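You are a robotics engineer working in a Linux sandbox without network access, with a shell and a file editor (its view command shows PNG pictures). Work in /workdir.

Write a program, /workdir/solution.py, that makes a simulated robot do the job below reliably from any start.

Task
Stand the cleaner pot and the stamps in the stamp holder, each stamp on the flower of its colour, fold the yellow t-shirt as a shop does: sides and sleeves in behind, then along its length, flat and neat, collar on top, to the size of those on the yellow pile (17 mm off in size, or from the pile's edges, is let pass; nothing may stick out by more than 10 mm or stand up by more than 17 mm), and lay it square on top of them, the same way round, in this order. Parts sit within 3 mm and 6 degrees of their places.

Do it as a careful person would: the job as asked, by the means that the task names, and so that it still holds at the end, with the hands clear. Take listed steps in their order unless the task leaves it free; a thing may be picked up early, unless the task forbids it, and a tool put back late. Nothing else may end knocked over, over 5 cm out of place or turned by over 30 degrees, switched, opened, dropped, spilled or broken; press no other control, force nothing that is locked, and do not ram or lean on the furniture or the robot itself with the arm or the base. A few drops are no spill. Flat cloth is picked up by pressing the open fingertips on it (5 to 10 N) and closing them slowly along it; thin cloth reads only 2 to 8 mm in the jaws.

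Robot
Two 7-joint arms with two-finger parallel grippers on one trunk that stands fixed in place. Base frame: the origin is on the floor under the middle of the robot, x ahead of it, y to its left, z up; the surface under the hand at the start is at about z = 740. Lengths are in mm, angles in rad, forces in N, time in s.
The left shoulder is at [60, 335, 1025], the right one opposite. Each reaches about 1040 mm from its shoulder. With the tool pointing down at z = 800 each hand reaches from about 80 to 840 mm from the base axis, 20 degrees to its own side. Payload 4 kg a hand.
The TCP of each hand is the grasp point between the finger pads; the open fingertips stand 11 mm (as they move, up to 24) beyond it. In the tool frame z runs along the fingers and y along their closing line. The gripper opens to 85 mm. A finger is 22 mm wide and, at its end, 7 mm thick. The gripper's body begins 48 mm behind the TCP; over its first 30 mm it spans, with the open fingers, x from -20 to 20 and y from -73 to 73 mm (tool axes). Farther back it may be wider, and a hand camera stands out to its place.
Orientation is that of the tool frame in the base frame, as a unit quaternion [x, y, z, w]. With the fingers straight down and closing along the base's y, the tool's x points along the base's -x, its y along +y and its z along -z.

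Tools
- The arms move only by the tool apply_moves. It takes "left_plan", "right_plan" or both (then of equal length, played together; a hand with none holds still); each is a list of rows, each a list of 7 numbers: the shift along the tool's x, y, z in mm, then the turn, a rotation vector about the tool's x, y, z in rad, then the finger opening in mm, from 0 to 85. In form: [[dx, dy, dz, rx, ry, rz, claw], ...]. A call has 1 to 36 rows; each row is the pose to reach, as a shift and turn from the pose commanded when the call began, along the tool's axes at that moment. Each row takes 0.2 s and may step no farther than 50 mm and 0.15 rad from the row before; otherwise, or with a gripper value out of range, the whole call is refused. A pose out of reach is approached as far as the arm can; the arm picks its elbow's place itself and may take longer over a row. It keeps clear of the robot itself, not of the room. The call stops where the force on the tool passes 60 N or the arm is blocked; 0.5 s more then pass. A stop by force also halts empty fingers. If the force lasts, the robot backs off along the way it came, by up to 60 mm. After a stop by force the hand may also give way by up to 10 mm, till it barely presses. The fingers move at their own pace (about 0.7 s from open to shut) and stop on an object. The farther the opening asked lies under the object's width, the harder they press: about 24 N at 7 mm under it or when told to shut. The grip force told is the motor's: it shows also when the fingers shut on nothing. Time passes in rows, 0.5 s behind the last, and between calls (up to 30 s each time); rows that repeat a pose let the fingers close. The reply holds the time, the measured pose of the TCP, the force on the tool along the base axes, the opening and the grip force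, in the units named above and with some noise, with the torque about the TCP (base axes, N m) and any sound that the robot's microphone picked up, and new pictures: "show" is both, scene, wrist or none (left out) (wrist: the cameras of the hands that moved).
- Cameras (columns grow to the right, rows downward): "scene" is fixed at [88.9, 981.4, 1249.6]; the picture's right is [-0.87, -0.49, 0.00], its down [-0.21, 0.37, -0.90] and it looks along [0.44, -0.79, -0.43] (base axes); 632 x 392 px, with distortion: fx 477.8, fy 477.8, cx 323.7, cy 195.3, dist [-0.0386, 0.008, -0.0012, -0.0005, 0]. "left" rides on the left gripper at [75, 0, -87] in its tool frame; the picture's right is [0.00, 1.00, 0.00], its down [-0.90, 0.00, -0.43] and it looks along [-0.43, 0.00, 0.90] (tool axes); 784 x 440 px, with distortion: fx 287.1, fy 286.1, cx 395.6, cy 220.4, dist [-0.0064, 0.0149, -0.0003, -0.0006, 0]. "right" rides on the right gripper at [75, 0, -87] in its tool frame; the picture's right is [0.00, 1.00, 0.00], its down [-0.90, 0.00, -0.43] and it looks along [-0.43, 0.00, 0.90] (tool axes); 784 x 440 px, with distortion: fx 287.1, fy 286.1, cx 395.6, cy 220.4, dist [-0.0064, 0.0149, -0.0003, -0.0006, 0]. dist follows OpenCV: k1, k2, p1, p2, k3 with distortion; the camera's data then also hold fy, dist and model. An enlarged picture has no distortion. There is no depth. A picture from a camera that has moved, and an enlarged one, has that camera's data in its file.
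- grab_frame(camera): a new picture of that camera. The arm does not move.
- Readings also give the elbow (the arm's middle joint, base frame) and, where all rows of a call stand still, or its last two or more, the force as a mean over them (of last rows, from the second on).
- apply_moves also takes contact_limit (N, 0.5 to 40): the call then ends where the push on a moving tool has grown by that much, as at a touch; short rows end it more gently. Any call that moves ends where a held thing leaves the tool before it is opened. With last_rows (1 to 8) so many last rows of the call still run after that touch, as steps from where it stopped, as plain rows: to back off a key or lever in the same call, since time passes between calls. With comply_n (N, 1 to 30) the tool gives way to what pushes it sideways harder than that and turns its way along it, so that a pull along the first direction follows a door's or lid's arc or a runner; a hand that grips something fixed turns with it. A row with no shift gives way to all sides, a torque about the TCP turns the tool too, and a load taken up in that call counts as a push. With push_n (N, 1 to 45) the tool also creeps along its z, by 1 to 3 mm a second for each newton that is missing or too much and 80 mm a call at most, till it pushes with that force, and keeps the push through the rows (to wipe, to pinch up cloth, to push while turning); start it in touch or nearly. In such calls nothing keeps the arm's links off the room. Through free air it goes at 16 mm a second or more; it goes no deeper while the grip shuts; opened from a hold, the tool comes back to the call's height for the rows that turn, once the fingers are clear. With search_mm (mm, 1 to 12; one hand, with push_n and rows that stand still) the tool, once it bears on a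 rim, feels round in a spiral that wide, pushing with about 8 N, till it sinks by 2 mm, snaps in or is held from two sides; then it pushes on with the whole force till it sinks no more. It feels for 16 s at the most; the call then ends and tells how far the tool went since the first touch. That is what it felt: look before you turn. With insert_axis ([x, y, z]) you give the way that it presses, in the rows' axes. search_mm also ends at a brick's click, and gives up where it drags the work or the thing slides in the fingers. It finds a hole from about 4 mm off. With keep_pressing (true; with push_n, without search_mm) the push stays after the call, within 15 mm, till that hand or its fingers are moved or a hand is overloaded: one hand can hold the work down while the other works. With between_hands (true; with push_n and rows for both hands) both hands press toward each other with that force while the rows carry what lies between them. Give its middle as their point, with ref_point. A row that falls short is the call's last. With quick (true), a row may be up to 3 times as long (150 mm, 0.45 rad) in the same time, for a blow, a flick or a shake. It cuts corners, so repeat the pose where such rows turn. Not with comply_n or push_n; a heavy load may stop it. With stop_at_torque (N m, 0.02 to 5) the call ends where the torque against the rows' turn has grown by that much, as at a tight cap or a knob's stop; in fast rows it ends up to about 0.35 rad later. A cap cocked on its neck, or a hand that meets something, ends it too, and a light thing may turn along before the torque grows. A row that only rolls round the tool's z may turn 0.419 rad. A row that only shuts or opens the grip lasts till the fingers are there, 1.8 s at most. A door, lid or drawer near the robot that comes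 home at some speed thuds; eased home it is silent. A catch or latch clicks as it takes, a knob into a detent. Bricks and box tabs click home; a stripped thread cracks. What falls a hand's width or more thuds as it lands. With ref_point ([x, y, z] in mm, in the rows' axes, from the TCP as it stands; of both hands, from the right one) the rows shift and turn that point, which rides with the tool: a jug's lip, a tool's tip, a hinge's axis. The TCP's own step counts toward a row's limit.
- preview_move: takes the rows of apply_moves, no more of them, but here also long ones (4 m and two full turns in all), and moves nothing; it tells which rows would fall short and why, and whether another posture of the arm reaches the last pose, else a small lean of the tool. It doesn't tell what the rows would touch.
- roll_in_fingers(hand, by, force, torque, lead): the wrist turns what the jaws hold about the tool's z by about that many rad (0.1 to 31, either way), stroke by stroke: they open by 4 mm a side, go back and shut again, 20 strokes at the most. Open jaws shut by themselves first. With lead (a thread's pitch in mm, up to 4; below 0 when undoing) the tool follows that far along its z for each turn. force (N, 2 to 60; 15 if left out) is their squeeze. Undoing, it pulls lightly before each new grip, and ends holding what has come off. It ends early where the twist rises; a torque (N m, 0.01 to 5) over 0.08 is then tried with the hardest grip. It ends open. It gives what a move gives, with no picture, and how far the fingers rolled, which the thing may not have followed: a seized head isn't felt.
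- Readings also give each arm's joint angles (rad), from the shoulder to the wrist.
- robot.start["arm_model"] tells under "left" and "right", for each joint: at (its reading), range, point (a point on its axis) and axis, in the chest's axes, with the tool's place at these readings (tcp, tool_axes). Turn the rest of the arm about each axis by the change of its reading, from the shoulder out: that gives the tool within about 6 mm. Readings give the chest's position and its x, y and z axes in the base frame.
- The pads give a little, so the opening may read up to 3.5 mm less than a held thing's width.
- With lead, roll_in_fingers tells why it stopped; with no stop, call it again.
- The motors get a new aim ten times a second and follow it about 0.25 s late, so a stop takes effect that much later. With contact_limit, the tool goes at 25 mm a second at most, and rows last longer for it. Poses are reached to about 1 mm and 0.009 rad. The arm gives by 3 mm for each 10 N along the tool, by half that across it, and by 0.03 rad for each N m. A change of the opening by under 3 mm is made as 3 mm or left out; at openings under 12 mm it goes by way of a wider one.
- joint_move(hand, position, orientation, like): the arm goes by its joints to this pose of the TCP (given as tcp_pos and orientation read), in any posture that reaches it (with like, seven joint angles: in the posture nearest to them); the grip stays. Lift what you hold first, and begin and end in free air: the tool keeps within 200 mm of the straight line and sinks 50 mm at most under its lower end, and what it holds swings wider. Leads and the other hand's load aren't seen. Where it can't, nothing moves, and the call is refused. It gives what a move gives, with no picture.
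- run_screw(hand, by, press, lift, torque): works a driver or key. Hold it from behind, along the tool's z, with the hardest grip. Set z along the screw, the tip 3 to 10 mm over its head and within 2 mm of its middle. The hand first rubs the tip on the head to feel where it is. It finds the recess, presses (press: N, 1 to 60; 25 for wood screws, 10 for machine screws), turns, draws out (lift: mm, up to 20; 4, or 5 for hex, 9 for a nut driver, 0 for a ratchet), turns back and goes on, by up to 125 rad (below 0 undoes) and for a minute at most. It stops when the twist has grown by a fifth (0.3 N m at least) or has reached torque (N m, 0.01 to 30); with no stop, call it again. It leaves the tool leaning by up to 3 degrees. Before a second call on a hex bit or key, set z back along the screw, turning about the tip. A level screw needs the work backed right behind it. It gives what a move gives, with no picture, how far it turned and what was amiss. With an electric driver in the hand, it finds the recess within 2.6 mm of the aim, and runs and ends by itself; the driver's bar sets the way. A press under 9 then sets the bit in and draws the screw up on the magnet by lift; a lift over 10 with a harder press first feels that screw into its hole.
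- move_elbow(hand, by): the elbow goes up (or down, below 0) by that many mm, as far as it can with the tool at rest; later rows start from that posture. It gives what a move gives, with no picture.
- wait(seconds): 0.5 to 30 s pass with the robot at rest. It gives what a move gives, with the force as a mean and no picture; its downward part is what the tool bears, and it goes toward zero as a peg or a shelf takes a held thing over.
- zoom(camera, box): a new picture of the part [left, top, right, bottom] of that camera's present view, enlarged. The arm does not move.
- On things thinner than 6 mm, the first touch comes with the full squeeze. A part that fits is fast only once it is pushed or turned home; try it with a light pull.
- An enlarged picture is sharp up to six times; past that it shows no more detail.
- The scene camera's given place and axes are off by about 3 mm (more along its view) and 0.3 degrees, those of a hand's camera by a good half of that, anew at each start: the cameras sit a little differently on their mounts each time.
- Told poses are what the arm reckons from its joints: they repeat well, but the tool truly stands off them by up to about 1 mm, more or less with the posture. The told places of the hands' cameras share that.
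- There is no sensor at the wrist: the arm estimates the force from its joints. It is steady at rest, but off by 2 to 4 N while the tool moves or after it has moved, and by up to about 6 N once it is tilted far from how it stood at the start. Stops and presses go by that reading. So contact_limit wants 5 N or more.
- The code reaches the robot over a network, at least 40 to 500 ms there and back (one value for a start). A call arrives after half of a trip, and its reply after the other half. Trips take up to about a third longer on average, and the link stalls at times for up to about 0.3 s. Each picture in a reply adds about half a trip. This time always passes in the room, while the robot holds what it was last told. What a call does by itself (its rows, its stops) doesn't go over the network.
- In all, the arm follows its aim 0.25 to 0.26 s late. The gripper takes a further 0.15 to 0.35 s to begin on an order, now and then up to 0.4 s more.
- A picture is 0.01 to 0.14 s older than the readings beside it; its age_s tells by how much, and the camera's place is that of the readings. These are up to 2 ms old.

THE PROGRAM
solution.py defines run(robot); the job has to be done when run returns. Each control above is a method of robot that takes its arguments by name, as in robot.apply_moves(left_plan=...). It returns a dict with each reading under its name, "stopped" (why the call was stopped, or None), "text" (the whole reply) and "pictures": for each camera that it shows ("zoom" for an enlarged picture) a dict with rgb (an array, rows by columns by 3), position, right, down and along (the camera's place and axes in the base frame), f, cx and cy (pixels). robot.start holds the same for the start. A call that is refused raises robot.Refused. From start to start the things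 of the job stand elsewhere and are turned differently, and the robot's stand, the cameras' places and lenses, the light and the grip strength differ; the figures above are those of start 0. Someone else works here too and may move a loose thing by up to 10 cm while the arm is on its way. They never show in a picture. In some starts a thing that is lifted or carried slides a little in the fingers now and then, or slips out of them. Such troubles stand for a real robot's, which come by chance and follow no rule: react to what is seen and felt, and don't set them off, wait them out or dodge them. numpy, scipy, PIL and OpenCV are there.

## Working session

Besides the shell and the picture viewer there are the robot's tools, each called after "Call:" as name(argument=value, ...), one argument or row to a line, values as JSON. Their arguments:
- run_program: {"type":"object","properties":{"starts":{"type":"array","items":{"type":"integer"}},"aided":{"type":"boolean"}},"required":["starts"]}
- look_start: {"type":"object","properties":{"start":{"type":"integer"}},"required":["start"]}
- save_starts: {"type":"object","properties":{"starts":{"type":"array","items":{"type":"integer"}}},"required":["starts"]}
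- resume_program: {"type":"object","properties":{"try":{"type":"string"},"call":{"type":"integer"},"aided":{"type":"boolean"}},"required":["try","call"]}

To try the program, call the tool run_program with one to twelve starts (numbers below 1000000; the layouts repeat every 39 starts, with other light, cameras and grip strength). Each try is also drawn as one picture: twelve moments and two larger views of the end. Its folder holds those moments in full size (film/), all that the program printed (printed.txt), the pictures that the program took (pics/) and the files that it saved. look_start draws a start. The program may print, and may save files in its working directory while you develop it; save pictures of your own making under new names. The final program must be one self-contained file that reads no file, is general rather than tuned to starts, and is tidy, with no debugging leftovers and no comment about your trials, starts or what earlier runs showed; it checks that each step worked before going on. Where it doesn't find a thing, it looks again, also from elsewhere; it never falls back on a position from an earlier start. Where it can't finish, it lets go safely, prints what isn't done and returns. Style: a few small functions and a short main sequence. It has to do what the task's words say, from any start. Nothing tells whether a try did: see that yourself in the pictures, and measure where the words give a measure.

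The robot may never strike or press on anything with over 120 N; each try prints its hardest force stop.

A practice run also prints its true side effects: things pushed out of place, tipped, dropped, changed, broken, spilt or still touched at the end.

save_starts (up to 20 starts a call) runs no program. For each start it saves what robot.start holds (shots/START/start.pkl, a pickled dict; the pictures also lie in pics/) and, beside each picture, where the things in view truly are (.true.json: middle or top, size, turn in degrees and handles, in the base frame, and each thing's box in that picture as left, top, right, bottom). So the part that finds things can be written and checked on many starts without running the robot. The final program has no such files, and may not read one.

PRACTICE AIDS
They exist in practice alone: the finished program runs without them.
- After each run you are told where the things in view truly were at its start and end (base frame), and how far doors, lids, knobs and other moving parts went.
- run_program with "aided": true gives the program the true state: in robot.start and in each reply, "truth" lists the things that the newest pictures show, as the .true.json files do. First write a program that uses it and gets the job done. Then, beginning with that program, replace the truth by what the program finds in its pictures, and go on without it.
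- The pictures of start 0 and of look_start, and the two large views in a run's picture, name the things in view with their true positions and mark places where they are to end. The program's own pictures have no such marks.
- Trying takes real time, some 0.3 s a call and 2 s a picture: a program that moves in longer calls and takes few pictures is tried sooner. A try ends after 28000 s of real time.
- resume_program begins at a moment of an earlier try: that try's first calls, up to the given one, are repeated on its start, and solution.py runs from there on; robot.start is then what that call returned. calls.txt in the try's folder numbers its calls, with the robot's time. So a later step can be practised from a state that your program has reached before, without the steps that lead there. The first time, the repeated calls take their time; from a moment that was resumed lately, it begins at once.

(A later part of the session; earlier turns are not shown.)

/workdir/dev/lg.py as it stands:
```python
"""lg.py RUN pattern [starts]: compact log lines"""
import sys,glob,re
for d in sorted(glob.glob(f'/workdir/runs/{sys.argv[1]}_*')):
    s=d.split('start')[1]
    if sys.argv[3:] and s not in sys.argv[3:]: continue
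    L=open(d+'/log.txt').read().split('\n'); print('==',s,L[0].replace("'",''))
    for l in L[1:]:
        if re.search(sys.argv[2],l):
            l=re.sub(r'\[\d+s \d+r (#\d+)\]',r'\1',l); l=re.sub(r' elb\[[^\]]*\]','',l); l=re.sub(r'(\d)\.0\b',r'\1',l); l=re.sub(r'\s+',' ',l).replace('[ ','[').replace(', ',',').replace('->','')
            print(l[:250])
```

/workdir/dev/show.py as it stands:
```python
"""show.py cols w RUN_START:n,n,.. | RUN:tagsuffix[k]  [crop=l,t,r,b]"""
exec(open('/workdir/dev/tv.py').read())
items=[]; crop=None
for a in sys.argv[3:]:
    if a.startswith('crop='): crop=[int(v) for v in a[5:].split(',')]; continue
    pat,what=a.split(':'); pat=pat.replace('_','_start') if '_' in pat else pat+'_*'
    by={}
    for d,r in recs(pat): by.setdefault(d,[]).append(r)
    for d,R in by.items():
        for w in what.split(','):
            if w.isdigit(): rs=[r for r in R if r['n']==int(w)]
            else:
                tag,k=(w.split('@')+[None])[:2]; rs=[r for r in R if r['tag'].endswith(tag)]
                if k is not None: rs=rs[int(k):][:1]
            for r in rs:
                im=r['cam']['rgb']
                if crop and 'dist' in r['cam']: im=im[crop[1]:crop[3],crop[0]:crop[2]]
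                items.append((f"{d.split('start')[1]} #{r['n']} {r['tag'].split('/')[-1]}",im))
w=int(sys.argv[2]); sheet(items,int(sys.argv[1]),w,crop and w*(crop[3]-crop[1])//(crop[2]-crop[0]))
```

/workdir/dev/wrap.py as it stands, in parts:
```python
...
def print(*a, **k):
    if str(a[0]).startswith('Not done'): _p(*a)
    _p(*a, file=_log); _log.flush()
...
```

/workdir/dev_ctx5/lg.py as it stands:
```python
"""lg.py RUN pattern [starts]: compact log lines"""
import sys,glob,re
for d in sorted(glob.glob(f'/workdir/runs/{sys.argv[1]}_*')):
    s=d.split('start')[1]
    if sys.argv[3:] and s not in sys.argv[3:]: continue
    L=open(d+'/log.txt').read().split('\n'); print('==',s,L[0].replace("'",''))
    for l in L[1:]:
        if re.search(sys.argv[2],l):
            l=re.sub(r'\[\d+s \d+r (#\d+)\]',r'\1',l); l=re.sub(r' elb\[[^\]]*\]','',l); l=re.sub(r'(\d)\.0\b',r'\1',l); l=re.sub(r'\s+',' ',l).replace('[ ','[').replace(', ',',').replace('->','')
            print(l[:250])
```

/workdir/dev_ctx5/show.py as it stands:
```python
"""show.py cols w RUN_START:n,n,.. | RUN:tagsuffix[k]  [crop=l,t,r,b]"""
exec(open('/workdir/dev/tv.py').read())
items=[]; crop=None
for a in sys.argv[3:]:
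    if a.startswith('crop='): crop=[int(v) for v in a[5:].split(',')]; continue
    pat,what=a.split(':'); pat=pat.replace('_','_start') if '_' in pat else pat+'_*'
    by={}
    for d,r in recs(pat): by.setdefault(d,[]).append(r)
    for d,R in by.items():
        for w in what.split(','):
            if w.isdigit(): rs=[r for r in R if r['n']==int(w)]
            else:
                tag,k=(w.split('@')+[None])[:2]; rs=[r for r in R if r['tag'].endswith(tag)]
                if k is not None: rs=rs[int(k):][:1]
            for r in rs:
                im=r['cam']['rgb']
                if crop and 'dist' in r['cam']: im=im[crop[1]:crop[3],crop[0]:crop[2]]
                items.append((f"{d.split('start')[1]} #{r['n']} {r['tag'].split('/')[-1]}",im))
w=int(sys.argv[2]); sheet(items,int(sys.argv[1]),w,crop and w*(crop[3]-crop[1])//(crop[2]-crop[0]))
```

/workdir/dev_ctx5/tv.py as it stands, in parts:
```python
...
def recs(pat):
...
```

Call:
run_program(
  starts=[292,293,294,295,298,299,301,302,303,313,278,310],
  aided=true,
)

```text
start 292: the program ran to its end; ended at 536 s after 245 calls; force stops 0; side effects: none; picture: runs/023_start292/film.png
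truly, at the start (base frame, mm): red fabric stamp middle [480.0, 456.0, 764.0], turned -60.0 degrees; blue fabric stamp middle [502.0, 191.0, 764.0], turned -145.0 degrees; green fabric stamp middle [566.0, 284.0, 764.0], turned -26.0 degrees; purple fabric stamp middle [567.0, 485.0, 764.0], turned -77.0 degrees; pink fabric stamp middle [483.0, 342.0, 764.0], turned -52.0 degrees; orange fabric stamp middle [584.0, 402.0, 764.0], turned -110.0 degrees; cleaner pot middle [785.0, -429.0, 769.0], turned -164.0 degrees; yellow t-shirt middle [676.0, -49.0, 742.0], its own corners (two of the hem, then the upper outer ends) [[421.0, 79.0, 742.0], [473.0, -250.0, 742.0], [829.0, -280.0, 743.0], [750.0, 218.0, 743.0]], the middle of its top edge [876.0, -17.0, 742.0], 100% lying open; stamp holder middle [721.0, 350.0, 751.0], turned -90.0 degrees; folded yellow t-shirt middle [586.0, -415.0, 771.0], turned -92.0 degrees; folded yellow t-shirt middle [585.0, -425.0, 750.0], turned -94.0 degrees
truly, at the end (base frame, mm): red fabric stamp middle [654.0, 408.0, 777.0], turned -90.0 degrees; blue fabric stamp middle [654.0, 351.0, 777.0], turned -90.0 degrees; green fabric stamp middle [654.0, 293.0, 777.0], turned -90.0 degrees; purple fabric stamp middle [720.0, 409.0, 777.0], turned -90.0 degrees; pink fabric stamp middle [720.0, 350.0, 777.0], turned -90.0 degrees; orange fabric stamp middle [721.0, 292.0, 777.0], turned -90.0 degrees; cleaner pot middle [781.0, 351.0, 782.0], turned -96.0 degrees; yellow t-shirt middle [578.0, -395.0, 785.0], its own corners (two of the hem, then the upper outer ends) [[653.0, -370.0, 790.0], [660.0, -447.0, 792.0], [602.0, -342.0, 773.0], [616.0, -437.0, 794.0]], the middle of its top edge [694.0, -398.0, 783.0], 27% lying open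; folded yellow t-shirt middle [594.0, -451.0, 771.0], turned -87.0 degrees; folded yellow t-shirt middle [584.0, -435.0, 750.0], turned -93.0 degrees
Not done: lay it on the pile (the t-shirt does not lie square on the pile)

start 293: the program ran to its end; ended at 514 s after 259 calls; force stops 0; side effects: none; picture: runs/023_start293/film.png
truly, at the start (base frame, mm): red fabric stamp middle [457.0, 510.0, 764.0], turned -141.0 degrees; blue fabric stamp middle [563.0, 290.0, 764.0], turned -78.0 degrees; green fabric stamp middle [493.0, 409.0, 764.0], turned -57.0 degrees; purple fabric stamp middle [535.0, 491.0, 764.0], turned -151.0 degrees; pink fabric stamp middle [458.0, 195.0, 764.0], turned -103.0 degrees; orange fabric stamp middle [499.0, 294.0, 764.0], turned -106.0 degrees; cleaner pot middle [796.0, -388.0, 769.0], turned 89.0 degrees; yellow t-shirt middle [676.0, 1.0, 742.0], its own corners (two of the hem, then the upper outer ends) [[421.0, 129.0, 742.0], [473.0, -200.0, 742.0], [829.0, -230.0, 743.0], [750.0, 268.0, 743.0]], the middle of its top edge [876.0, 33.0, 742.0], 100% lying open; stamp holder middle [721.0, 400.0, 751.0], turned -90.0 degrees
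truly, at the end (base frame, mm): red fabric stamp middle [654.0, 458.0, 777.0], turned -90.0 degrees; blue fabric stamp middle [654.0, 400.0, 777.0], turned -90.0 degrees; green fabric stamp middle [655.0, 342.0, 777.0], turned -90.0 degrees; purple fabric stamp middle [721.0, 457.0, 777.0], turned -90.0 degrees; pink fabric stamp middle [721.0, 400.0, 777.0], turned -90.0 degrees; orange fabric stamp middle [721.0, 342.0, 777.0], turned -90.0 degrees; cleaner pot middle [782.0, 401.0, 782.0], turned 159.0 degrees; yellow t-shirt middle [608.0, -394.0, 792.0], its own corners (two of the hem, then the upper outer ends) [[682.0, -354.0, 787.0], [688.0, -436.0, 789.0], [623.0, -363.0, 789.0], [655.0, -435.0, 795.0]], the middle of its top edge [732.0, -379.0, 780.0], 30% lying open; folded yellow t-shirt middle [614.0, -392.0, 771.0], turned -87.0 degrees; folded yellow t-shirt middle [613.0, -399.0, 750.0], turned -90.0 degrees; stamp holder middle [720.0, 400.0, 751.0], turned -90.0 degrees

start 294: the program ran to its end; ended at 437 s after 245 calls; force stops 0; side effects: none; picture: runs/023_start294/film.png
truly, at the start (base frame, mm): red fabric stamp middle [379.0, 431.0, 764.0], turned -86.0 degrees; blue fabric stamp middle [489.0, 151.0, 764.0], turned -91.0 degrees; green fabric stamp middle [439.0, 242.0, 764.0], turned 1.0 degrees; purple fabric stamp middle [419.0, 367.0, 764.0], turned -94.0 degrees; pink fabric stamp middle [355.0, 181.0, 764.0], turned -80.0 degrees; orange fabric stamp middle [360.0, 274.0, 764.0], turned -126.0 degrees; cleaner pot middle [895.0, -405.0, 769.0], turned 41.0 degrees; yellow t-shirt middle [576.0, -99.0, 742.0], its own corners (two of the hem, then the upper outer ends) [[321.0, 29.0, 742.0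], [373.0, -300.0, 742.0], [729.0, -330.0, 743.0], [650.0, 168.0, 743.0]], the middle of its top edge [776.0, -67.0, 742.0], 100% lying open; stamp holder middle [621.0, 300.0, 751.0], turned -90.0 degrees; folded yellow t-shirt middle [519.0, -497.0, 771.0], turned -103.0 degrees; folded yellow t-shirt middle [515.0, -508.0, 750.0], turned -105.0 degrees
truly, at the end (base frame, mm): red fabric stamp middle [555.0, 358.0, 777.0], turned -90.0 degrees; blue fabric stamp middle [555.0, 300.0, 777.0], turned -90.0 degrees; green fabric stamp middle [555.0, 243.0, 777.0], turned 90.0 degrees; purple fabric stamp middle [623.0, 359.0, 777.0], turned -90.0 degrees; pink fabric stamp middle [621.0, 301.0, 777.0], turned -90.0 degrees; orange fabric stamp middle [621.0, 243.0, 777.0], turned -90.0 degrees; cleaner pot middle [683.0, 300.0, 782.0], turned -165.0 degrees; yellow t-shirt middle [514.0, -464.0, 775.0], its own corners (two of the hem, then the upper outer ends) [[601.0, -472.0, 778.0], [566.0, -546.0, 789.0], [541.0, -447.0, 761.0], [540.0, -513.0, 793.0]], the middle of its top edge [627.0, -507.0, 775.0], 28% lying open; folded yellow t-shirt middle [505.0, -551.0, 771.0], turned -102.0 degrees; folded yellow t-shirt middle [509.0, -547.0, 750.0], turned -103.0 degrees; stamp holder middle [621.0, 300.0, 751.0], turned -90.0 degrees
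Not done: lay it on the pile (the t-shirt does not lie square on the pile)

start 295: the program ran to its end; ended at 570 s after 297 calls; force stops 0; side effects: none; picture: runs/023_start295/film.png
truly, at the start (base frame, mm): red fabric stamp middle [307.0, 425.0, 764.0], turned -83.0 degrees; blue fabric stamp middle [351.0, 177.0, 764.0], turned -129.0 degrees; green fabric stamp middle [347.0, 365.0, 764.0], turned -4.0 degrees; purple fabric stamp middle [404.0, 471.0, 764.0], turned -122.0 degrees; pink fabric stamp middle [363.0, 269.0, 764.0], turned -74.0 degrees; orange fabric stamp middle [431.0, 282.0, 764.0], turned -117.0 degrees; cleaner pot middle [680.0, -334.0, 769.0], turned 74.0 degrees; yellow t-shirt middle [514.0, -46.0, 742.0], its own corners (two of the hem, then the upper outer ends) [[258.0, 80.0, 742.0], [313.0, -249.0, 742.0], [669.0, -276.0, 743.0], [585.0, 222.0, 743.0]], the middle of its top edge [714.0, -12.0, 742.0], 100% lying open; stamp holder middle [571.0, 350.0, 751.0], turned -90.0 degrees; leaflet middle [871.0, 310.0, 873.0], turned -96.0 degrees
truly, at the end (base frame, mm): red fabric stamp middle [505.0, 408.0, 777.0], turned -90.0 degrees; blue fabric stamp middle [505.0, 350.0, 777.0], turned -90.0 degrees; green fabric stamp middle [504.0, 292.0, 777.0], turned -90.0 degrees; purple fabric stamp middle [571.0, 409.0, 777.0], turned -90.0 degrees; pink fabric stamp middle [570.0, 349.0, 777.0], turned 90.0 degrees; orange fabric stamp middle [570.0, 292.0, 777.0], turned -90.0 degrees; cleaner pot middle [632.0, 349.0, 782.0], turned 154.0 degrees; yellow t-shirt middle [415.0, -449.0, 791.0], its own corners (two of the hem, then the upper outer ends) [[491.0, -405.0, 792.0], [498.0, -483.0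, 790.0], [433.0, -419.0, 790.0], [461.0, -486.0, 795.0]], the middle of its top edge [526.0, -426.0, 783.0], 29% lying open; folded yellow t-shirt middle [429.0, -472.0, 771.0], turned -83.0 degrees; folded yellow t-shirt middle [431.0, -475.0, 750.0], turned -86.0 degrees; stamp holder middle [570.0, 350.0, 751.0], turned -90.0 degrees
Not done: lay it on the pile (the t-shirt does not lie square on the pile)

start 298: the program ran to its end; ended at 552 s after 281 calls; force stops 0; side effects: none; picture: runs/023_start298/film.png
truly, at the start (base frame, mm): red fabric stamp middle [426.0, 487.0, 764.0], turned -59.0 degrees; blue fabric stamp middle [492.0, 271.0, 764.0], turned -100.0 degrees; green fabric stamp middle [441.0, 415.0, 764.0], turned -58.0 degrees; purple fabric stamp middle [607.0, 534.0, 764.0], turned -73.0 degrees; pink fabric stamp middle [468.0, 336.0, 764.0], turned -56.0 degrees; orange fabric stamp middle [531.0, 434.0, 764.0], turned -105.0 degrees; cleaner pot middle [742.0, -409.0, 769.0], turned 43.0 degrees; yellow t-shirt middle [618.0, -34.0, 742.0], its own corners (two of the hem, then the upper outer ends) [[362.0, 91.0, 742.0], [418.0, -237.0, 742.0], [774.0, -263.0, 743.0], [688.0, 234.0, 743.0]], the middle of its top edge [818.0, 0.0, 742.0], 100% lying open; stamp holder middle [671.0, 400.0, 751.0], turned -90.0 degrees; leaflet middle [917.0, 422.0, 873.0], turned -79.0 degrees; folded yellow t-shirt middle [558.0, -375.0, 771.0], turned -78.0 degrees; folded yellow t-shirt middle [560.0, -377.0, 750.0], turned -81.0 degrees
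truly, at the end (base frame, mm): red fabric stamp middle [606.0, 459.0, 777.0], turned -90.0 degrees; blue fabric stamp middle [605.0, 401.0, 777.0], turned -90.0 degrees; green fabric stamp middle [606.0, 343.0, 777.0], turned -90.0 degrees; purple fabric stamp middle [672.0, 458.0, 777.0], turned -90.0 degrees; pink fabric stamp middle [673.0, 401.0, 777.0], turned -90.0 degrees; orange fabric stamp middle [672.0, 342.0, 777.0], turned -90.0 degrees; cleaner pot middle [733.0, 400.0, 782.0], turned 137.0 degrees; yellow t-shirt middle [558.0, -382.0, 792.0], its own corners (two of the hem, then the upper outer ends) [[630.0, -332.0, 788.0], [644.0, -408.0, 790.0], [563.0, -351.0, 786.0], [614.0, -418.0, 795.0]], the middle of its top edge [671.0, -362.0, 783.0], 30% lying open; folded yellow t-shirt middle [560.0, -375.0, 771.0], turned -78.0 degrees; folded yellow t-shirt middle [560.0, -377.0, 750.0], turned -81.0 degrees; stamp holder middle [671.0, 400.0, 751.0], turned -90.0 degrees

start 299: the program ran to its end; ended at 440 s after 241 calls; force stops 1, the hardest at 60 N; side effects: none; picture: runs/023_start299/film.png
truly, at the start (base frame, mm): red fabric stamp middle [304.0, 340.0, 764.0], turned -99.0 degrees; blue fabric stamp middle [324.0, 111.0, 764.0], turned -115.0 degrees; green fabric stamp middle [320.0, 259.0, 764.0], turned 100.0 degrees; purple fabric stamp middle [391.0, 331.0, 764.0], turned -127.0 degrees; pink fabric stamp middle [338.0, 189.0, 764.0], turned -89.0 degrees; orange fabric stamp middle [405.0, 170.0, 764.0], turned -125.0 degrees; cleaner pot middle [737.0, -404.0, 769.0], turned -86.0 degrees; yellow t-shirt middle [526.0, -149.0, 742.0], its own corners (two of the hem, then the upper outer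 ends) [[271.0, -21.0, 742.0], [323.0, -350.0, 742.0], [679.0, -380.0, 743.0], [600.0, 118.0, 743.0]], the middle of its top edge [726.0, -117.0, 742.0], 100% lying open; stamp holder middle [571.0, 250.0, 751.0], turned -90.0 degrees; leaflet middle [813.0, 281.0, 873.0], turned -95.0 degrees; folded yellow t-shirt middle [427.0, -479.0, 771.0], turned -99.0 degrees
truly, at the end (base frame, mm): red fabric stamp middle [506.0, 309.0, 777.0], turned -90.0 degrees; blue fabric stamp middle [505.0, 251.0, 777.0], turned -90.0 degrees; green fabric stamp middle [505.0, 193.0, 777.0], turned 90.0 degrees; purple fabric stamp middle [571.0, 309.0, 777.0], turned -90.0 degrees; pink fabric stamp middle [572.0, 251.0, 777.0], turned -90.0 degrees; orange fabric stamp middle [571.0, 192.0, 777.0], turned -90.0 degrees; cleaner pot middle [633.0, 251.0, 782.0], turned 9.0 degrees; yellow t-shirt middle [422.0, -454.0, 779.0], its own corners (two of the hem, then the upper outer ends) [[501.0, -442.0, 783.0], [473.0, -534.0, 792.0], [467.0, -435.0, 778.0], [458.0, -498.0, 795.0]], the middle of its top edge [538.0, -486.0, 779.0], 29% lying open; folded yellow t-shirt middle [417.0, -527.0, 771.0], turned -103.0 degrees; folded yellow t-shirt middle [413.0, -519.0, 750.0], turned -104.0 degrees; stamp holder middle [571.0, 250.0, 751.0], turned -90.0 degrees
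Not done: lay it on the pile (the t-shirt does not lie square on the pile)

start 301: the program ran to its end; ended at 475 s after 245 calls; force stops 0; side effects: none; picture: runs/023_start301/film.png
truly, at the start (base frame, mm): red fabric stamp middle [493.0, 490.0, 764.0], turned -74.0 degrees; blue fabric stamp middle [552.0, 140.0, 764.0], turned -121.0 degrees; green fabric stamp middle [560.0, 472.0, 764.0], turned -161.0 degrees; purple fabric stamp middle [626.0, 496.0, 764.0], turned 28.0 degrees; pink fabric stamp middle [491.0, 304.0, 764.0], turned -63.0 degrees; orange fabric stamp middle [528.0, 370.0, 764.0], turned -75.0 degrees; cleaner pot middle [815.0, -393.0, 769.0], turned 60.0 degrees; yellow t-shirt middle [676.0, -49.0, 742.0], its own corners (two of the hem, then the upper outer ends) [[421.0, 79.0, 742.0], [473.0, -250.0, 742.0], [829.0, -281.0, 743.0], [750.0, 218.0, 743.0]], the middle of its top edge [876.0, -17.0, 742.0], 100% lying open; stamp holder middle [721.0, 350.0, 751.0], turned -90.0 degrees; folded yellow t-shirt middle [579.0, -487.0, 771.0], turned -91.0 degrees
truly, at the end (base frame, mm): red fabric stamp middle [654.0, 408.0, 777.0], turned -90.0 degrees; blue fabric stamp middle [655.0, 351.0, 777.0], turned -90.0 degrees; green fabric stamp middle [655.0, 293.0, 777.0], turned -90.0 degrees; purple fabric stamp middle [721.0, 409.0, 777.0], turned 90.0 degrees; pink fabric stamp middle [721.0, 350.0, 777.0], turned -90.0 degrees; orange fabric stamp middle [720.0, 293.0, 777.0], turned -90.0 degrees; cleaner pot middle [782.0, 351.0, 782.0], turned 136.0 degrees; yellow t-shirt middle [577.0, -464.0, 782.0], its own corners (two of the hem, then the upper outer ends) [[652.0, -418.0, 778.0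], [648.0, -512.0, 791.0], [604.0, -434.0, 792.0], [624.0, -495.0, 793.0]], the middle of its top edge [699.0, -463.0, 782.0], 29% lying open; folded yellow t-shirt middle [586.0, -520.0, 771.0], turned -88.0 degrees; folded yellow t-shirt middle [580.0, -510.0, 750.0], turned -93.0 degrees
Not done: lay it on the pile (the t-shirt does not lie square on the pile)

start 302: the program ran to its end; ended at 455 s after 245 calls; force stops 0; side effects: none; picture: runs/023_start302/film.png
truly, at the start (base frame, mm): red fabric stamp middle [313.0, 452.0, 764.0], turned -94.0 degrees; blue fabric stamp middle [477.0, 180.0, 764.0], turned -172.0 degrees; green fabric stamp middle [309.0, 359.0, 764.0], turned -51.0 degrees; purple fabric stamp middle [373.0, 429.0, 764.0], turned -85.0 degrees; pink fabric stamp middle [398.0, 276.0, 764.0], turned 71.0 degrees; orange fabric stamp middle [302.0, 279.0, 764.0], turned -124.0 degrees; cleaner pot middle [711.0, -369.0, 769.0], turned -15.0 degrees; yellow t-shirt middle [526.0, -49.0, 742.0], its own corners (two of the hem, then the upper outer ends) [[271.0, 79.0, 742.0], [323.0, -250.0, 742.0], [679.0, -280.0, 743.0], [600.0, 218.0, 743.0]], the middle of its top edge [726.0, -17.0, 742.0], 100% lying open; stamp holder middle [571.0, 350.0, 751.0], turned -90.0 degrees; leaflet middle [853.0, 321.0, 873.0], turned -90.0 degrees
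truly, at the end (base frame, mm): red fabric stamp middle [505.0, 408.0, 777.0], turned -90.0 degrees; blue fabric stamp middle [505.0, 351.0, 777.0], turned -90.0 degrees; green fabric stamp middle [505.0, 292.0, 777.0], turned -91.0 degrees; purple fabric stamp middle [572.0, 409.0, 777.0], turned -90.0 degrees; pink fabric stamp middle [572.0, 350.0, 777.0], turned 90.0 degrees; orange fabric stamp middle [571.0, 292.0, 777.0], turned -90.0 degrees; cleaner pot middle [633.0, 350.0, 782.0], turned 86.0 degrees; yellow t-shirt middle [431.0, -471.0, 792.0], its own corners (two of the hem, then the upper outer ends) [[493.0, -415.0, 788.0], [517.0, -490.0, 791.0], [438.0, -436.0, 786.0], [495.0, -503.0, 797.0]], the middle of its top edge [546.0, -433.0, 783.0], 30% lying open; folded yellow t-shirt middle [438.0, -466.0, 771.0], turned -73.0 degrees; folded yellow t-shirt middle [440.0, -470.0, 750.0], turned -75.0 degrees; stamp holder middle [571.0, 350.0, 751.0], turned -90.0 degrees

start 303: the program ran to its end; ended at 474 s after 250 calls; force stops 0; side effects: shirt pile was pushed out of place; picture: runs/023_start303/film.png
truly, at the start (base frame, mm): red fabric stamp middle [482.0, 420.0, 764.0], turned -46.0 degrees; blue fabric stamp middle [551.0, 136.0, 764.0], turned -139.0 degrees; green fabric stamp middle [546.0, 202.0, 764.0], turned 36.0 degrees; purple fabric stamp middle [577.0, 422.0, 764.0], turned 128.0 degrees; pink fabric stamp middle [486.0, 132.0, 764.0], turned -98.0 degrees; orange fabric stamp middle [562.0, 296.0, 764.0], turned -101.0 degrees; cleaner pot middle [823.0, -468.0, 769.0], turned -53.0 degrees; yellow t-shirt middle [662.0, -113.0, 742.0], its own corners (two of the hem, then the upper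 outer ends) [[407.0, 15.0, 742.0], [459.0, -314.0, 742.0], [815.0, -344.0, 743.0], [736.0, 154.0, 743.0]], the middle of its top edge [862.0, -81.0, 742.0], 100% lying open; folded yellow t-shirt middle [595.0, -472.0, 771.0], turned -87.0 degrees; stamp holder middle [721.0, 300.0, 751.0], turned -90.0 degrees; folded yellow t-shirt middle [595.0, -479.0, 750.0], turned -90.0 degrees
truly, at the end (base frame, mm): red fabric stamp middle [656.0, 359.0, 777.0], turned -90.0 degrees; blue fabric stamp middle [656.0, 300.0, 777.0], turned -90.0 degrees; green fabric stamp middle [655.0, 243.0, 777.0], turned 90.0 degrees; purple fabric stamp middle [721.0, 358.0, 777.0], turned 90.0 degrees; pink fabric stamp middle [722.0, 300.0, 777.0], turned -90.0 degrees; orange fabric stamp middle [721.0, 242.0, 777.0], turned -90.0 degrees; cleaner pot middle [782.0, 300.0, 782.0], turned 21.0 degrees; yellow t-shirt middle [591.0, -448.0, 773.0], its own corners (two of the hem, then the upper outer ends) [[674.0, -426.0, 771.0], [664.0, -507.0, 789.0], [612.0, -418.0, 758.0], [642.0, -485.0, 795.0]], the middle of its top edge [699.0, -448.0, 755.0], 29% lying open; folded yellow t-shirt middle [606.0, -547.0, 771.0], turned -82.0 degrees; folded yellow t-shirt middle [610.0, -525.0, 750.0], turned -79.0 degrees
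Not done: lay it on the pile (the t-shirt does not lie square on the pile)

start 313: the program ran to its end; ended at 628 s after 288 calls; force stops 0; side effects: none; picture: runs/023_start313/film.png
truly, at the start (base frame, mm): red fabric stamp middle [552.0, 621.0, 764.0], turned -97.0 degrees; blue fabric stamp middle [535.0, 309.0, 764.0], turned -13.0 degrees; green fabric stamp middle [416.0, 480.0, 764.0], turned 108.0 degrees; purple fabric stamp middle [510.0, 554.0, 764.0], turned 53.0 degrees; pink fabric stamp middle [425.0, 325.0, 764.0], turned -80.0 degrees; orange fabric stamp middle [438.0, 386.0, 764.0], turned -85.0 degrees; cleaner pot middle [807.0, -294.0, 769.0], turned 95.0 degrees; yellow t-shirt middle [626.0, 51.0, 742.0], its own corners (two of the hem, then the upper outer ends) [[371.0, 179.0, 742.0], [423.0, -150.0, 742.0], [779.0, -180.0, 743.0], [700.0, 318.0, 743.0]], the middle of its top edge [826.0, 83.0, 742.0], 100% lying open; stamp holder middle [671.0, 450.0, 751.0], turned -90.0 degrees
truly, at the end (base frame, mm): red fabric stamp middle [604.0, 508.0, 777.0], turned -90.0 degrees; blue fabric stamp middle [605.0, 451.0, 777.0], turned -90.0 degrees; green fabric stamp middle [604.0, 392.0, 777.0], turned 90.0 degrees; purple fabric stamp middle [671.0, 509.0, 777.0], turned 90.0 degrees; pink fabric stamp middle [670.0, 450.0, 777.0], turned -90.0 degrees; orange fabric stamp middle [670.0, 392.0, 777.0], turned -90.0 degrees; cleaner pot middle [731.0, 450.0, 782.0], turned 149.0 degrees; yellow t-shirt middle [545.0, -306.0, 793.0], its own corners (two of the hem, then the upper outer ends) [[628.0, -307.0, 786.0], [597.0, -389.0, 788.0], [572.0, -292.0, 788.0], [574.0, -359.0, 803.0]], the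 middle of its top edge [658.0, -347.0, 783.0], 30% lying open; stamp holder middle [670.0, 450.0, 751.0], turned -90.0 degrees; folded yellow t-shirt middle [568.0, -301.0, 771.0], turned -111.0 degrees; folded yellow t-shirt middle [562.0, -303.0, 750.0], turned -113.0 degrees

start 278: the program ran to its end; ended at 405 s after 229 calls; force stops 0; side effects: none; picture: runs/023_start278/film.png
truly, at the start (base frame, mm): red fabric stamp middle [333.0, 562.0, 764.0], turned -87.0 degrees; blue fabric stamp middle [400.0, 339.0, 764.0], turned -100.0 degrees; green fabric stamp middle [307.0, 460.0, 764.0], turned -136.0 degrees; purple fabric stamp middle [502.0, 587.0, 764.0], turned -67.0 degrees; pink fabric stamp middle [317.0, 256.0, 764.0], turned -105.0 degrees; orange fabric stamp middle [371.0, 403.0, 764.0], turned -89.0 degrees; cleaner pot middle [621.0, -222.0, 769.0], turned -86.0 degrees; yellow t-shirt middle [526.0, 51.0, 742.0], its own corners (two of the hem, then the upper outer ends) [[271.0, 179.0, 742.0], [323.0, -150.0, 742.0], [679.0, -180.0, 743.0], [600.0, 318.0, 743.0]], the middle of its top edge [726.0, 83.0, 742.0], 100% lying open; stamp holder middle [571.0, 450.0, 751.0], turned -90.0 degrees; folded yellow t-shirt middle [414.0, -280.0, 771.0], turned -85.0 degrees; folded yellow t-shirt middle [416.0, -285.0, 750.0], turned -88.0 degrees
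truly, at the end (base frame, mm): red fabric stamp middle [505.0, 508.0, 777.0], turned -90.0 degrees; blue fabric stamp middle [505.0, 450.0, 777.0], turned -89.0 degrees; green fabric stamp middle [505.0, 392.0, 777.0], turned -90.0 degrees; purple fabric stamp middle [571.0, 509.0, 777.0], turned -90.0 degrees; pink fabric stamp middle [571.0, 451.0, 777.0], turned -90.0 degrees; orange fabric stamp middle [571.0, 393.0, 777.0], turned -90.0 degrees; cleaner pot middle [634.0, 451.0, 782.0], turned -42.0 degrees; yellow t-shirt middle [411.0, -263.0, 789.0], its own corners (two of the hem, then the upper outer ends) [[497.0, -230.0, 787.0], [504.0, -286.0, 785.0], [430.0, -223.0, 794.0], [464.0, -291.0, 803.0]], the middle of its top edge [521.0, -242.0, 773.0], 27% lying open; stamp holder middle [571.0, 450.0, 751.0], turned -90.0 degrees; folded yellow t-shirt middle [402.0, -300.0, 771.0], turned -91.0 degrees; folded yellow t-shirt middle [406.0, -301.0, 750.0], turned -90.0 degrees
Not done: lay it on the pile (the t-shirt does not lie square on the pile)

start 310: the program ran to its end; ended at 446 s after 248 calls; force stops 0; side effects: none; picture: runs/023_start310/film.png
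truly, at the start (base frame, mm): red fabric stamp middle [567.0, 612.0, 764.0], turned -59.0 degrees; blue fabric stamp middle [664.0, 323.0, 764.0], turned 13.0 degrees; green fabric stamp middle [566.0, 370.0, 764.0], turned -42.0 degrees; purple fabric stamp middle [578.0, 530.0, 764.0], turned -88.0 degrees; pink fabric stamp middle [511.0, 304.0, 764.0], turned -92.0 degrees; orange fabric stamp middle [478.0, 408.0, 764.0], turned -127.0 degrees; cleaner pot middle [828.0, -214.0, 769.0], turned 90.0 degrees; yellow t-shirt middle [676.0, 51.0, 742.0], its own corners (two of the hem, then the upper outer ends) [[421.0, 179.0, 742.0], [473.0, -150.0, 742.0], [829.0, -180.0, 743.0], [750.0, 318.0, 743.0]], the middle of its top edge [876.0, 83.0, 742.0], 100% lying open; stamp holder middle [721.0, 450.0, 751.0], turned -90.0 degrees
truly, at the end (base frame, mm): red fabric stamp middle [655.0, 508.0, 777.0], turned -90.0 degrees; blue fabric stamp middle [656.0, 451.0, 777.0], turned 90.0 degrees; green fabric stamp middle [656.0, 392.0, 777.0], turned -90.0 degrees; purple fabric stamp middle [722.0, 509.0, 777.0], turned -90.0 degrees; pink fabric stamp middle [722.0, 450.0, 777.0], turned -90.0 degrees; orange fabric stamp middle [722.0, 393.0, 777.0], turned -90.0 degrees; cleaner pot middle [784.0, 451.0, 782.0], turned 135.0 degrees; yellow t-shirt middle [565.0, -284.0, 774.0], its own corners (two of the hem, then the upper outer ends) [[641.0, -271.0, 769.0], [636.0, -349.0, 790.0], [584.0, -253.0, 761.0], [602.0, -326.0, 801.0]], the middle of its top edge [674.0, -288.0, 747.0], 28% lying open; folded yellow t-shirt middle [574.0, -387.0, 771.0], turned -81.0 degrees; folded yellow t-shirt middle [574.0, -360.0, 750.0], turned -83.0 degrees; stamp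 holder middle [721.0, 450.0, 751.0], turned -90.0 degrees
Not done: lay it on the pile (the t-shirt does not lie square on the pile)
```

```bash
cd /workdir; python3 dev/lg.py 023 '^(first|patted|  !!)|lay_again|False' | cut -c1-190 | grep -v 'fit ' | sed 's/stereo: 1, //'; python3 dev/show.py 6 260 023:snap@-2,snap@-1
```

```text
== 278 layout 5 {v3: -70, pat: (0, 72, 15, (75, 35, -5, -55)), stereo: 1}
 !! #183 apply_moves lay_on_pile/stack/stack stopped in row 21 (right hand): the held thing left the tool; the commanded pose is now the measured one [] [239.9,140.9,1354.8] [413.7,-110,1080
first [111.4 -61.1 83.5 113.7 -108.5 84.6 -80. -103.4] hem [84. 32.2 87.3 -22.4] neck [105.5 16.9] 819
patted [118. -55.8 103.3 91.5 -100.9 99.9 -80.2 -85.3] hem [89.7 38.7 90.8 -17.8] neck [112.3 24.2] 812
#228 lies_square  False 
== 292 layout 19 {v3: -70, pat: (45, 72, 25, (52, -50)), stereo: 1}
first [112.4 -72.4 91.4 95.2 -103.6 92.8 -98.3 -93.1] hem [65.5 31.8 74.9 -44.1] neck [104.1 0.4] 819
 !! #209 apply_moves lay_on_pile/pat/pat stopped in row 4 (right hand): the held thing left the tool; the commanded pose is now the measured one [] [180.1,385.1,1424.1] [330.9,-397.9,1338.8]
 !! #219 apply_moves lay_on_pile/pat/pat stopped in row 4 (right hand): the held thing left the tool; the commanded pose is now the measured one [] [180.1,385.1,1424.1] [317,-466,1329] [422.
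 !! #226 apply_moves lay_on_pile/pat stopped in row 4 (right hand): the held thing left the tool; the commanded pose is now the measured one [] [180.1,385.1,1424.1] [264,-466.9,1366] [422.6,
patted [116. -53.4 100.5 91.4 -98.8 105.9 -100.6 -76.1] hem [69.3 44.8 77.6 -32. ] neck [110.8 17.6] 811
#244 lies_square  False 
== 293 layout 20 {v3: -75, pat: (0, 72, 15, (75, 35, -5, -55)), stereo: 1}
first [119.6 -74.4 99.1 98.1 -106.3 81.7 -95.8 -107.3] hem [71. 31.7 72.1 -48.5] neck [117.3 2.9] 822
patted [120.4 -76.5 99.2 101.1 -107.3 82.7 -94.7 -105.4] hem [71. 31.7 71.9 -50.5] neck [119.3 3.7] 812
== 294 layout 21 {v3: -70, pat: (45, 62, 30, (52, -50)), stereo: 1}
first [92.7 96.1 -113.2 93.2 -107.7 -95.8 92.7 -81.8] hem [69.2 28.7 66.8 -46.4] neck [102.4 -2.1] 817
 !! #209 apply_moves lay_on_pile/pat/pat stopped in row 4 (right hand): the held thing left the tool; the commanded pose is now the measured one [] [155.9,410.9,1426] [285.8,-451,1357.9] [41
 !! #219 apply_moves lay_on_pile/pat/pat stopped in row 4 (right hand): the held thing left the tool; the commanded pose is now the measured one [] [155.9,410.9,1426] [255,-503.1,1355.2] [41
 !! #226 apply_moves lay_on_pile/pat stopped in row 4 (right hand): the held thing left the tool; the commanded pose is now the measured one [] [155.9,410.9,1426] [210.9,-505.1,1375.9] [417.
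patted [118.4 100.5 -88.7 127. -125.9 -34.2 72.1 -66.8] hem [75.7 41.3 56.9 -38.3] neck [108.5 12.5] 813
#244 lies_square  False 
== 295 layout 22 {v3: -75, pat: (45, 72, 25, (52, -50)), stereo: 1}
#145 spot_fallen  (P(572,348.3,793,0) False) ('pink',[[570,350,777],-90,0])
#147 insert  False 
#149 spot_fallen  (P(572,348.3,793,0) False) ('pink',[[570,350,777],-90,0])
#151 spot_fallen  (P(572,348.3,793,0) False) ('pink',[[570,350,777],-90,0])
first [108. -72.7 85.3 103.2 -112.4 83.5 -100.5 -105. ] hem [70.4 33.6 68.5 -44.9] neck [101.3 9. ] 817
 !! #257 apply_moves lay_on_pile/pat/pat stopped in row 4 (right hand): the held thing left the tool; the commanded pose is now the measured one [] [177.7,374,1426] [216.9,-442.1,1399] [414.
 !! #264 apply_moves lay_on_pile/pat/pat stopped in row 4 (right hand): the held thing left the tool; the commanded pose is now the measured one [] [177.7,374,1426] [185,-451,1408.1] [414.5,
 !! #271 apply_moves lay_on_pile/pat/pat stopped in row 4 (right hand): the held thing left the tool; the commanded pose is now the measured one [] [177.7,374,1426] [220.9,-486.1,1380.9] [41
 !! #278 apply_moves lay_on_pile/pat stopped in row 4 (right hand): the held thing left the tool; the commanded pose is now the measured one [] [177.7,374,1426] [165.1,-488.9,1400.1] [414.6,
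patted [106.4 -62.4 93. 115.2 -107.2 106. -104.8 -78.1] hem [73.2 53.4 69.3 -24.9] neck [105. 27.7] 811
#296 lies_square  False 
== 298 layout 25 {v3: -70, pat: (0, 72, 15, (75, 35, -5, -55)), stereo: 1}
first [107.6 -86. 103.1 80.6 -106.7 84.3 -98. -105.7] hem [76.2 26. 74.7 -53.4] neck [107.9 -12.4] 825
patted [99.8 -98.6 104.5 82.3 -105.3 86. -98.8 -104.5] hem [78.2 25.6 76. -51.7] neck [112. -12.3] 809
== 299 layout 26 {v3: -75, pat: (45, 62, 30, (52, -50)), stereo: 1}
first [93.5 96.6 -111.4 92.5 -104.6 -103.8 97.7 -96.1] hem [64.7 29.3 67.4 -58.3] neck [105.8 -0.6] 819
 !! #208 apply_moves lay_on_pile/pat/pat stopped in row 10 (right hand): the force on the tool passed its limit at 60 N (the readings are from after the stop); the commanded pose is now the 
 !! #215 apply_moves lay_on_pile/pat/pat stopped in row 4 (right hand): the held thing left the tool; the commanded pose is now the measured one [] [173.1,385.9,1426.1] [200.9,-492,1387] [41
 !! #222 apply_moves lay_on_pile/pat stopped in row 4 (right hand): the held thing left the tool; the commanded pose is now the measured one [] [173.1,385.9,1426.1] [157.9,-477,1406.8] [417.
patted [115.2 94. -89.5 120.3 -121.9 -51.9 82. -80.3] hem [68.1 46. 54.8 -49.2] neck [111.5 8.4] 809
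#240 lies_square  False 
== 301 layout 28 {v3: -70, pat: (45, 72, 25, (52, -50)), stereo: 1}
first [110.2 -81.6 90.2 105.4 -105.8 88.4 -100.8 -98.6] hem [72.2 52.4 64.2 -38.6] neck [107.2 5.4] 820
 !! #209 apply_moves lay_on_pile/pat/pat stopped in row 4 (right hand): the held thing left the tool; the commanded pose is now the measured one [] [172,387.9,1425.9] [319.8,-440.1,1337.1] [
 !! #219 apply_moves lay_on_pile/pat/pat stopped in row 4 (right hand): the held thing left the tool; the commanded pose is now the measured one [] [173,388.1,1426] [308.9,-512.1,1311] [421.
 !! #226 apply_moves lay_on_pile/pat stopped in row 4 (right hand): the held thing left the tool; the commanded pose is now the measured one [] [173.1,387.9,1425.9] [259,-504,1352.1] [421.1,
patted [112.2 -64.6 106.2 106.4 -101.8 109.4 -103.8 -68.6] hem [73.2 67.4 69.2 -26.6] neck [120.2 22.4] 809
#244 lies_square  False 
== 302 layout 29 {v3: -75, pat: (0, 72, 15, (75, 35, -5, -55)), stereo: 1}
first [104. -92.7 97. 80. -111.1 89.8 -103.7 -100.9] hem [68. 29.5 68.9 -48.6] neck [109.7 -4.1] 820
patted [107.2 -92.6 101.7 91.1 -111.4 88.8 -103.7 -100.9] hem [68.3 30.4 68. -48.3] neck [113.2 -3.1] 809
== 303 layout 30 {v3: -70, pat: (45, 62, 30, (52, -50)), stereo: 1}
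first [107.8 -81.6 95.4 98.7 -110.2 83. -99.3 -104.2] hem [75.2 25. 75.9 -50.3] neck [108.6 1.6] 822
 !! #224 apply_moves lay_on_pile/pat/pat stopped in row 4 (right hand): the held thing left the tool; the commanded pose is now the measured one [] [168.9,399.9,1425] [325.9,-500.9,1303] [42
 !! #231 apply_moves lay_on_pile/pat stopped in row 4 (right hand): the held thing left the tool; the commanded pose is now the measured one [] [168.9,399.9,1425] [272,-495.9,1348] [422.9,56
patted [90.8 -66.4 111.2 109.6 -84.7 118.3 -115.6 -51.9] hem [80.1 37.6 64.5 -42.5] neck [103.5 14. ] 810
#249 lies_square  False 
== 310 layout 37 {v3: -75, pat: (45, 62, 30, (52, -50)), stereo: 1}
first [121.7 -49.9 93.2 93.7 -110.6 80.1 -84.2 -114.5] hem [67.4 26.2 75.8 -52.7] neck [96.7 9.7] 817
 !! #212 apply_moves lay_on_pile/pat/pat stopped in row 4 (right hand): the held thing left the tool; the commanded pose is now the measured one [] [160.9,407.1,1426] [325.9,-293.2,1349] [41
 !! #222 apply_moves lay_on_pile/pat/pat stopped in row 4 (right hand): the held thing left the tool; the commanded pose is now the measured one [] [160.9,407.1,1426] [316.8,-409.1,1347.8] [
 !! #229 apply_moves lay_on_pile/pat stopped in row 4 (right hand): the held thing left the tool; the commanded pose is now the measured one [] [160.9,407.1,1426] [264,-420,1382] [418.7,559.
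patted [116.8 -53. 110.1 104. -92.1 113.4 -94. -65.6] hem [76.2 37.4 72.6 -40.7] neck [109.5 20.9] 812
#247 lies_square  False 
== 313 layout 1 {v3: -75, pat: (45, 72, 25, (52, -50)), stereo: 1}
first [95.1 100. -108.7 87. -103.1 -101.5 103.6 -84.3] hem [64.5 29.2 70.7 -56.4] neck [103.3 5.6] 820
 !! #245 apply_moves lay_on_pile/pat/pat stopped in row 4 (right hand): the held thing left the tool; the commanded pose is now the measured one [] [155,413.9,1425.9] [343.9,-56.9,1174.8] [4
 !! #252 apply_moves lay_on_pile/pat/pat stopped in row 4 (right hand): the held thing left the tool; the commanded pose is now the measured one [] [155,413.9,1425.9] [313.1,-352.8,1360.9] [
 !! #259 apply_moves lay_on_pile/pat/pat stopped in row 4 (right hand): the held thing left the tool; the commanded pose is now the measured one [] [155,413.9,1425.9] [300.1,-406.2,1362.1] [
 !! #266 apply_moves lay_on_pile/pat stopped in row 4 (right hand): the held thing left the tool; the commanded pose is now the measured one [] [155,413.9,1425.9] [249,-432,1386] [418.3,559.
patted [101.5 93.8 -111.6 89.1 -112.4 -89.9 88.2 -98. ] hem [65.5 23.2 62.9 -64.4] neck [106.9 -4.8] 816
```

View /workdir/viz/s.png

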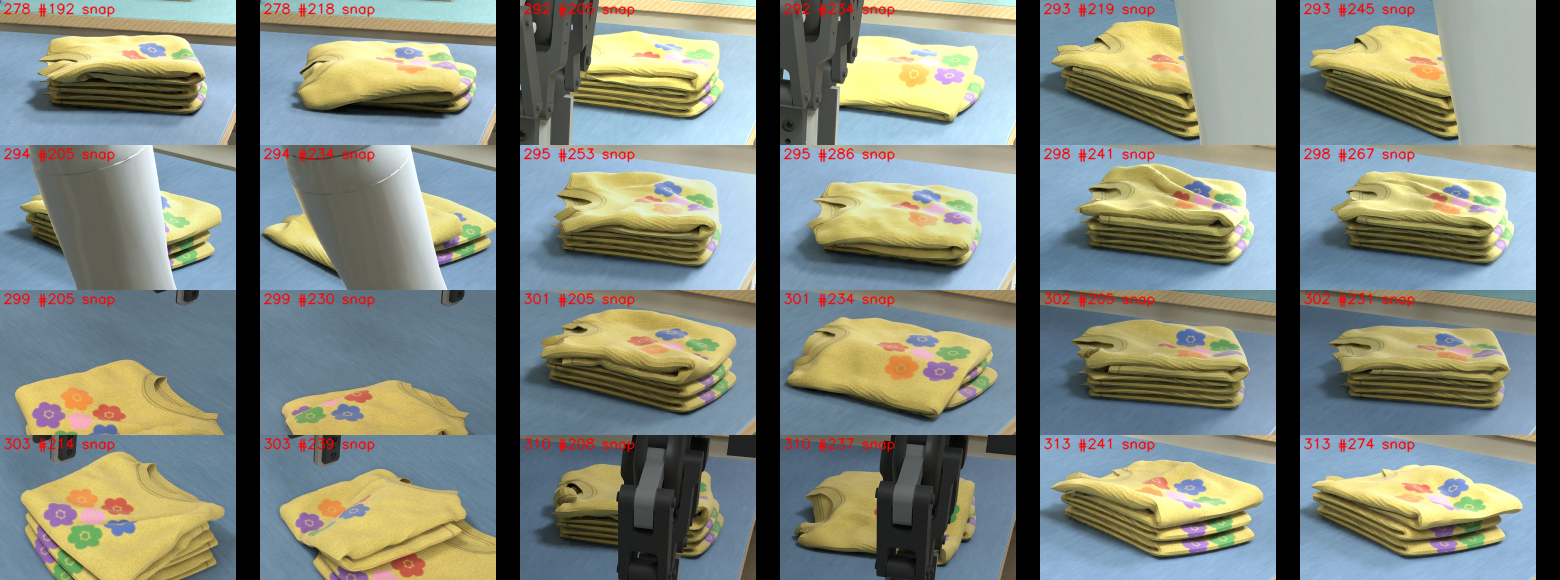

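```bash
cd /workdir && sed -n '205,216p' runs/023_start294/calls.txt | cut -c1-250; ls runs/023_start294/film runs/023_start294/pics | tail -32 | tr '\n' ' '; python3 - <<'E'
exec(open('/workdir/dev/tv.py').read())
for d,r in recs('023*'):
    if r['tag']=='snap': print(d[-3:],r['n'],[(t['centre'],t['yaw'],t['tilt']) for t in r['truth'] or [] if t['name'].startswith('folded')][:1],end=' ' if r['n']%1 else '\n') if d[-3:] in('278','313','295') else 0
E
grep -h find_pile runs/023_*/log.txt | cut -c1-140; grep '!! #208' runs/023_start299/log.txt | cut -c200-400
```

```text
205 380.1 s zoom
206 384.5 s apply_moves
207 385.4 s apply_moves
208 388.0 s apply_moves
209 389.2 s apply_moves
210 390.2 s apply_moves
211 391.6 s joint_move
212 392.4 s apply_moves
213 393.1 s apply_moves
214 394.1 s apply_moves
215 397.3 s apply_moves
216 399.5 s apply_moves
189_right.json 189_right.png 191_right.json 191_right.png 194_right.json 194_right.png 196_right.json 196_right.png 207_right.json 207_right.png 216_right.json 216_right.png 226_left.json 226_left.png 229_right.json 229_right.png 236_zoom.json 236_zoom.png 242_zoom.json 242_zoom.png 273_zoom.json 273_zoom.png 275_zoom.json 275_zoom.png 277_zoom.json 277_zoom.png 279_zoom.json 279_zoom.png 281_zoom.json 281_zoom.png 284_right.json 284_right.png 278 187 [([414.0, -280.0, 771.0], -85.0, 0)]
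278 192 [([414.0, -280.0, 771.0], -85.0, 0)]
278 218 [([402.0, -300.0, 771.0], -91.0, 0)]
295 248 [([429.0, -470.0, 771.0], -83.0, 0)]
295 253 [([429.0, -470.0, 771.0], -83.0, 0)]
295 286 [([429.0, -472.0, 771.0], -83.0, 0)]
313 236 [([557.0, -308.0, 771.0], -109.0, 0)]
313 241 [([557.0, -308.0, 771.0], -109.0, 0)]
313 274 [([568.0, -301.0, 771.0], -111.0, 0)]
[209s 264r #146] find_pile  -> P(412.1,-278.4,775,5.5) [[414.0, -280.0, 771.0], -85.0, 0]
[302s 338r #160] find_pile  -> P(583.1,-413.4,775,-1.5) [[586.0, -415.0, 771.0], -92.0, 0]
[291s 340r #174] find_pile  -> P(613.4,-390.6,775,3.0) [[613.0, -392.0, 771.0], -87.0, 0]
[238s 293r #160] find_pile  -> P(518.4,-497.3,775,-12.5) [[519.0, -497.0, 771.0], -103.0, 0]
[349s 423r #208] find_pile  -> P(425.8,-468.7,775,7.5) [[429.0, -470.0, 771.0], -83.0, 0]
[334s 398r #196] find_pile  -> P(558.5,-372.7,775,12.5) [[558.0, -375.0, 771.0], -78.0, 0]
[241s 289r #160] find_pile  -> P(426.9,-476.2,775,-8.5) [[427.0, -479.0, 771.0], -99.0, 0]
[261s 309r #160] find_pile  -> P(578.9,-484.0,775,0.5) [[579.0, -487.0, 771.0], -91.0, 0]
[250s 290r #160] find_pile  -> P(437.4,-464.4,775,18.5) [[438.0, -466.0, 771.0], -73.0, 0]
[268s 315r #169] find_pile  -> P(596.9,-468.5,775,4.5) [[595.0, -472.0, 771.0], -87.0, 0]
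[244s 291r #163] find_pile  -> P(564.0,-306.8,775,-1.5) [[564.0, -310.0, 771.0], -92.0, 0]
[370s 434r #196] find_pile  -> P(557.8,-306.7,775,-18.5) [[557.0, -308.0, 771.0], -109.0, 0]
 one [] [173.1, 385.9, 1426.1] [289.9, -455.0, 1354.9] [418.1, 559.5, 1023.5] [495.9, -423.2, 804.5]
```

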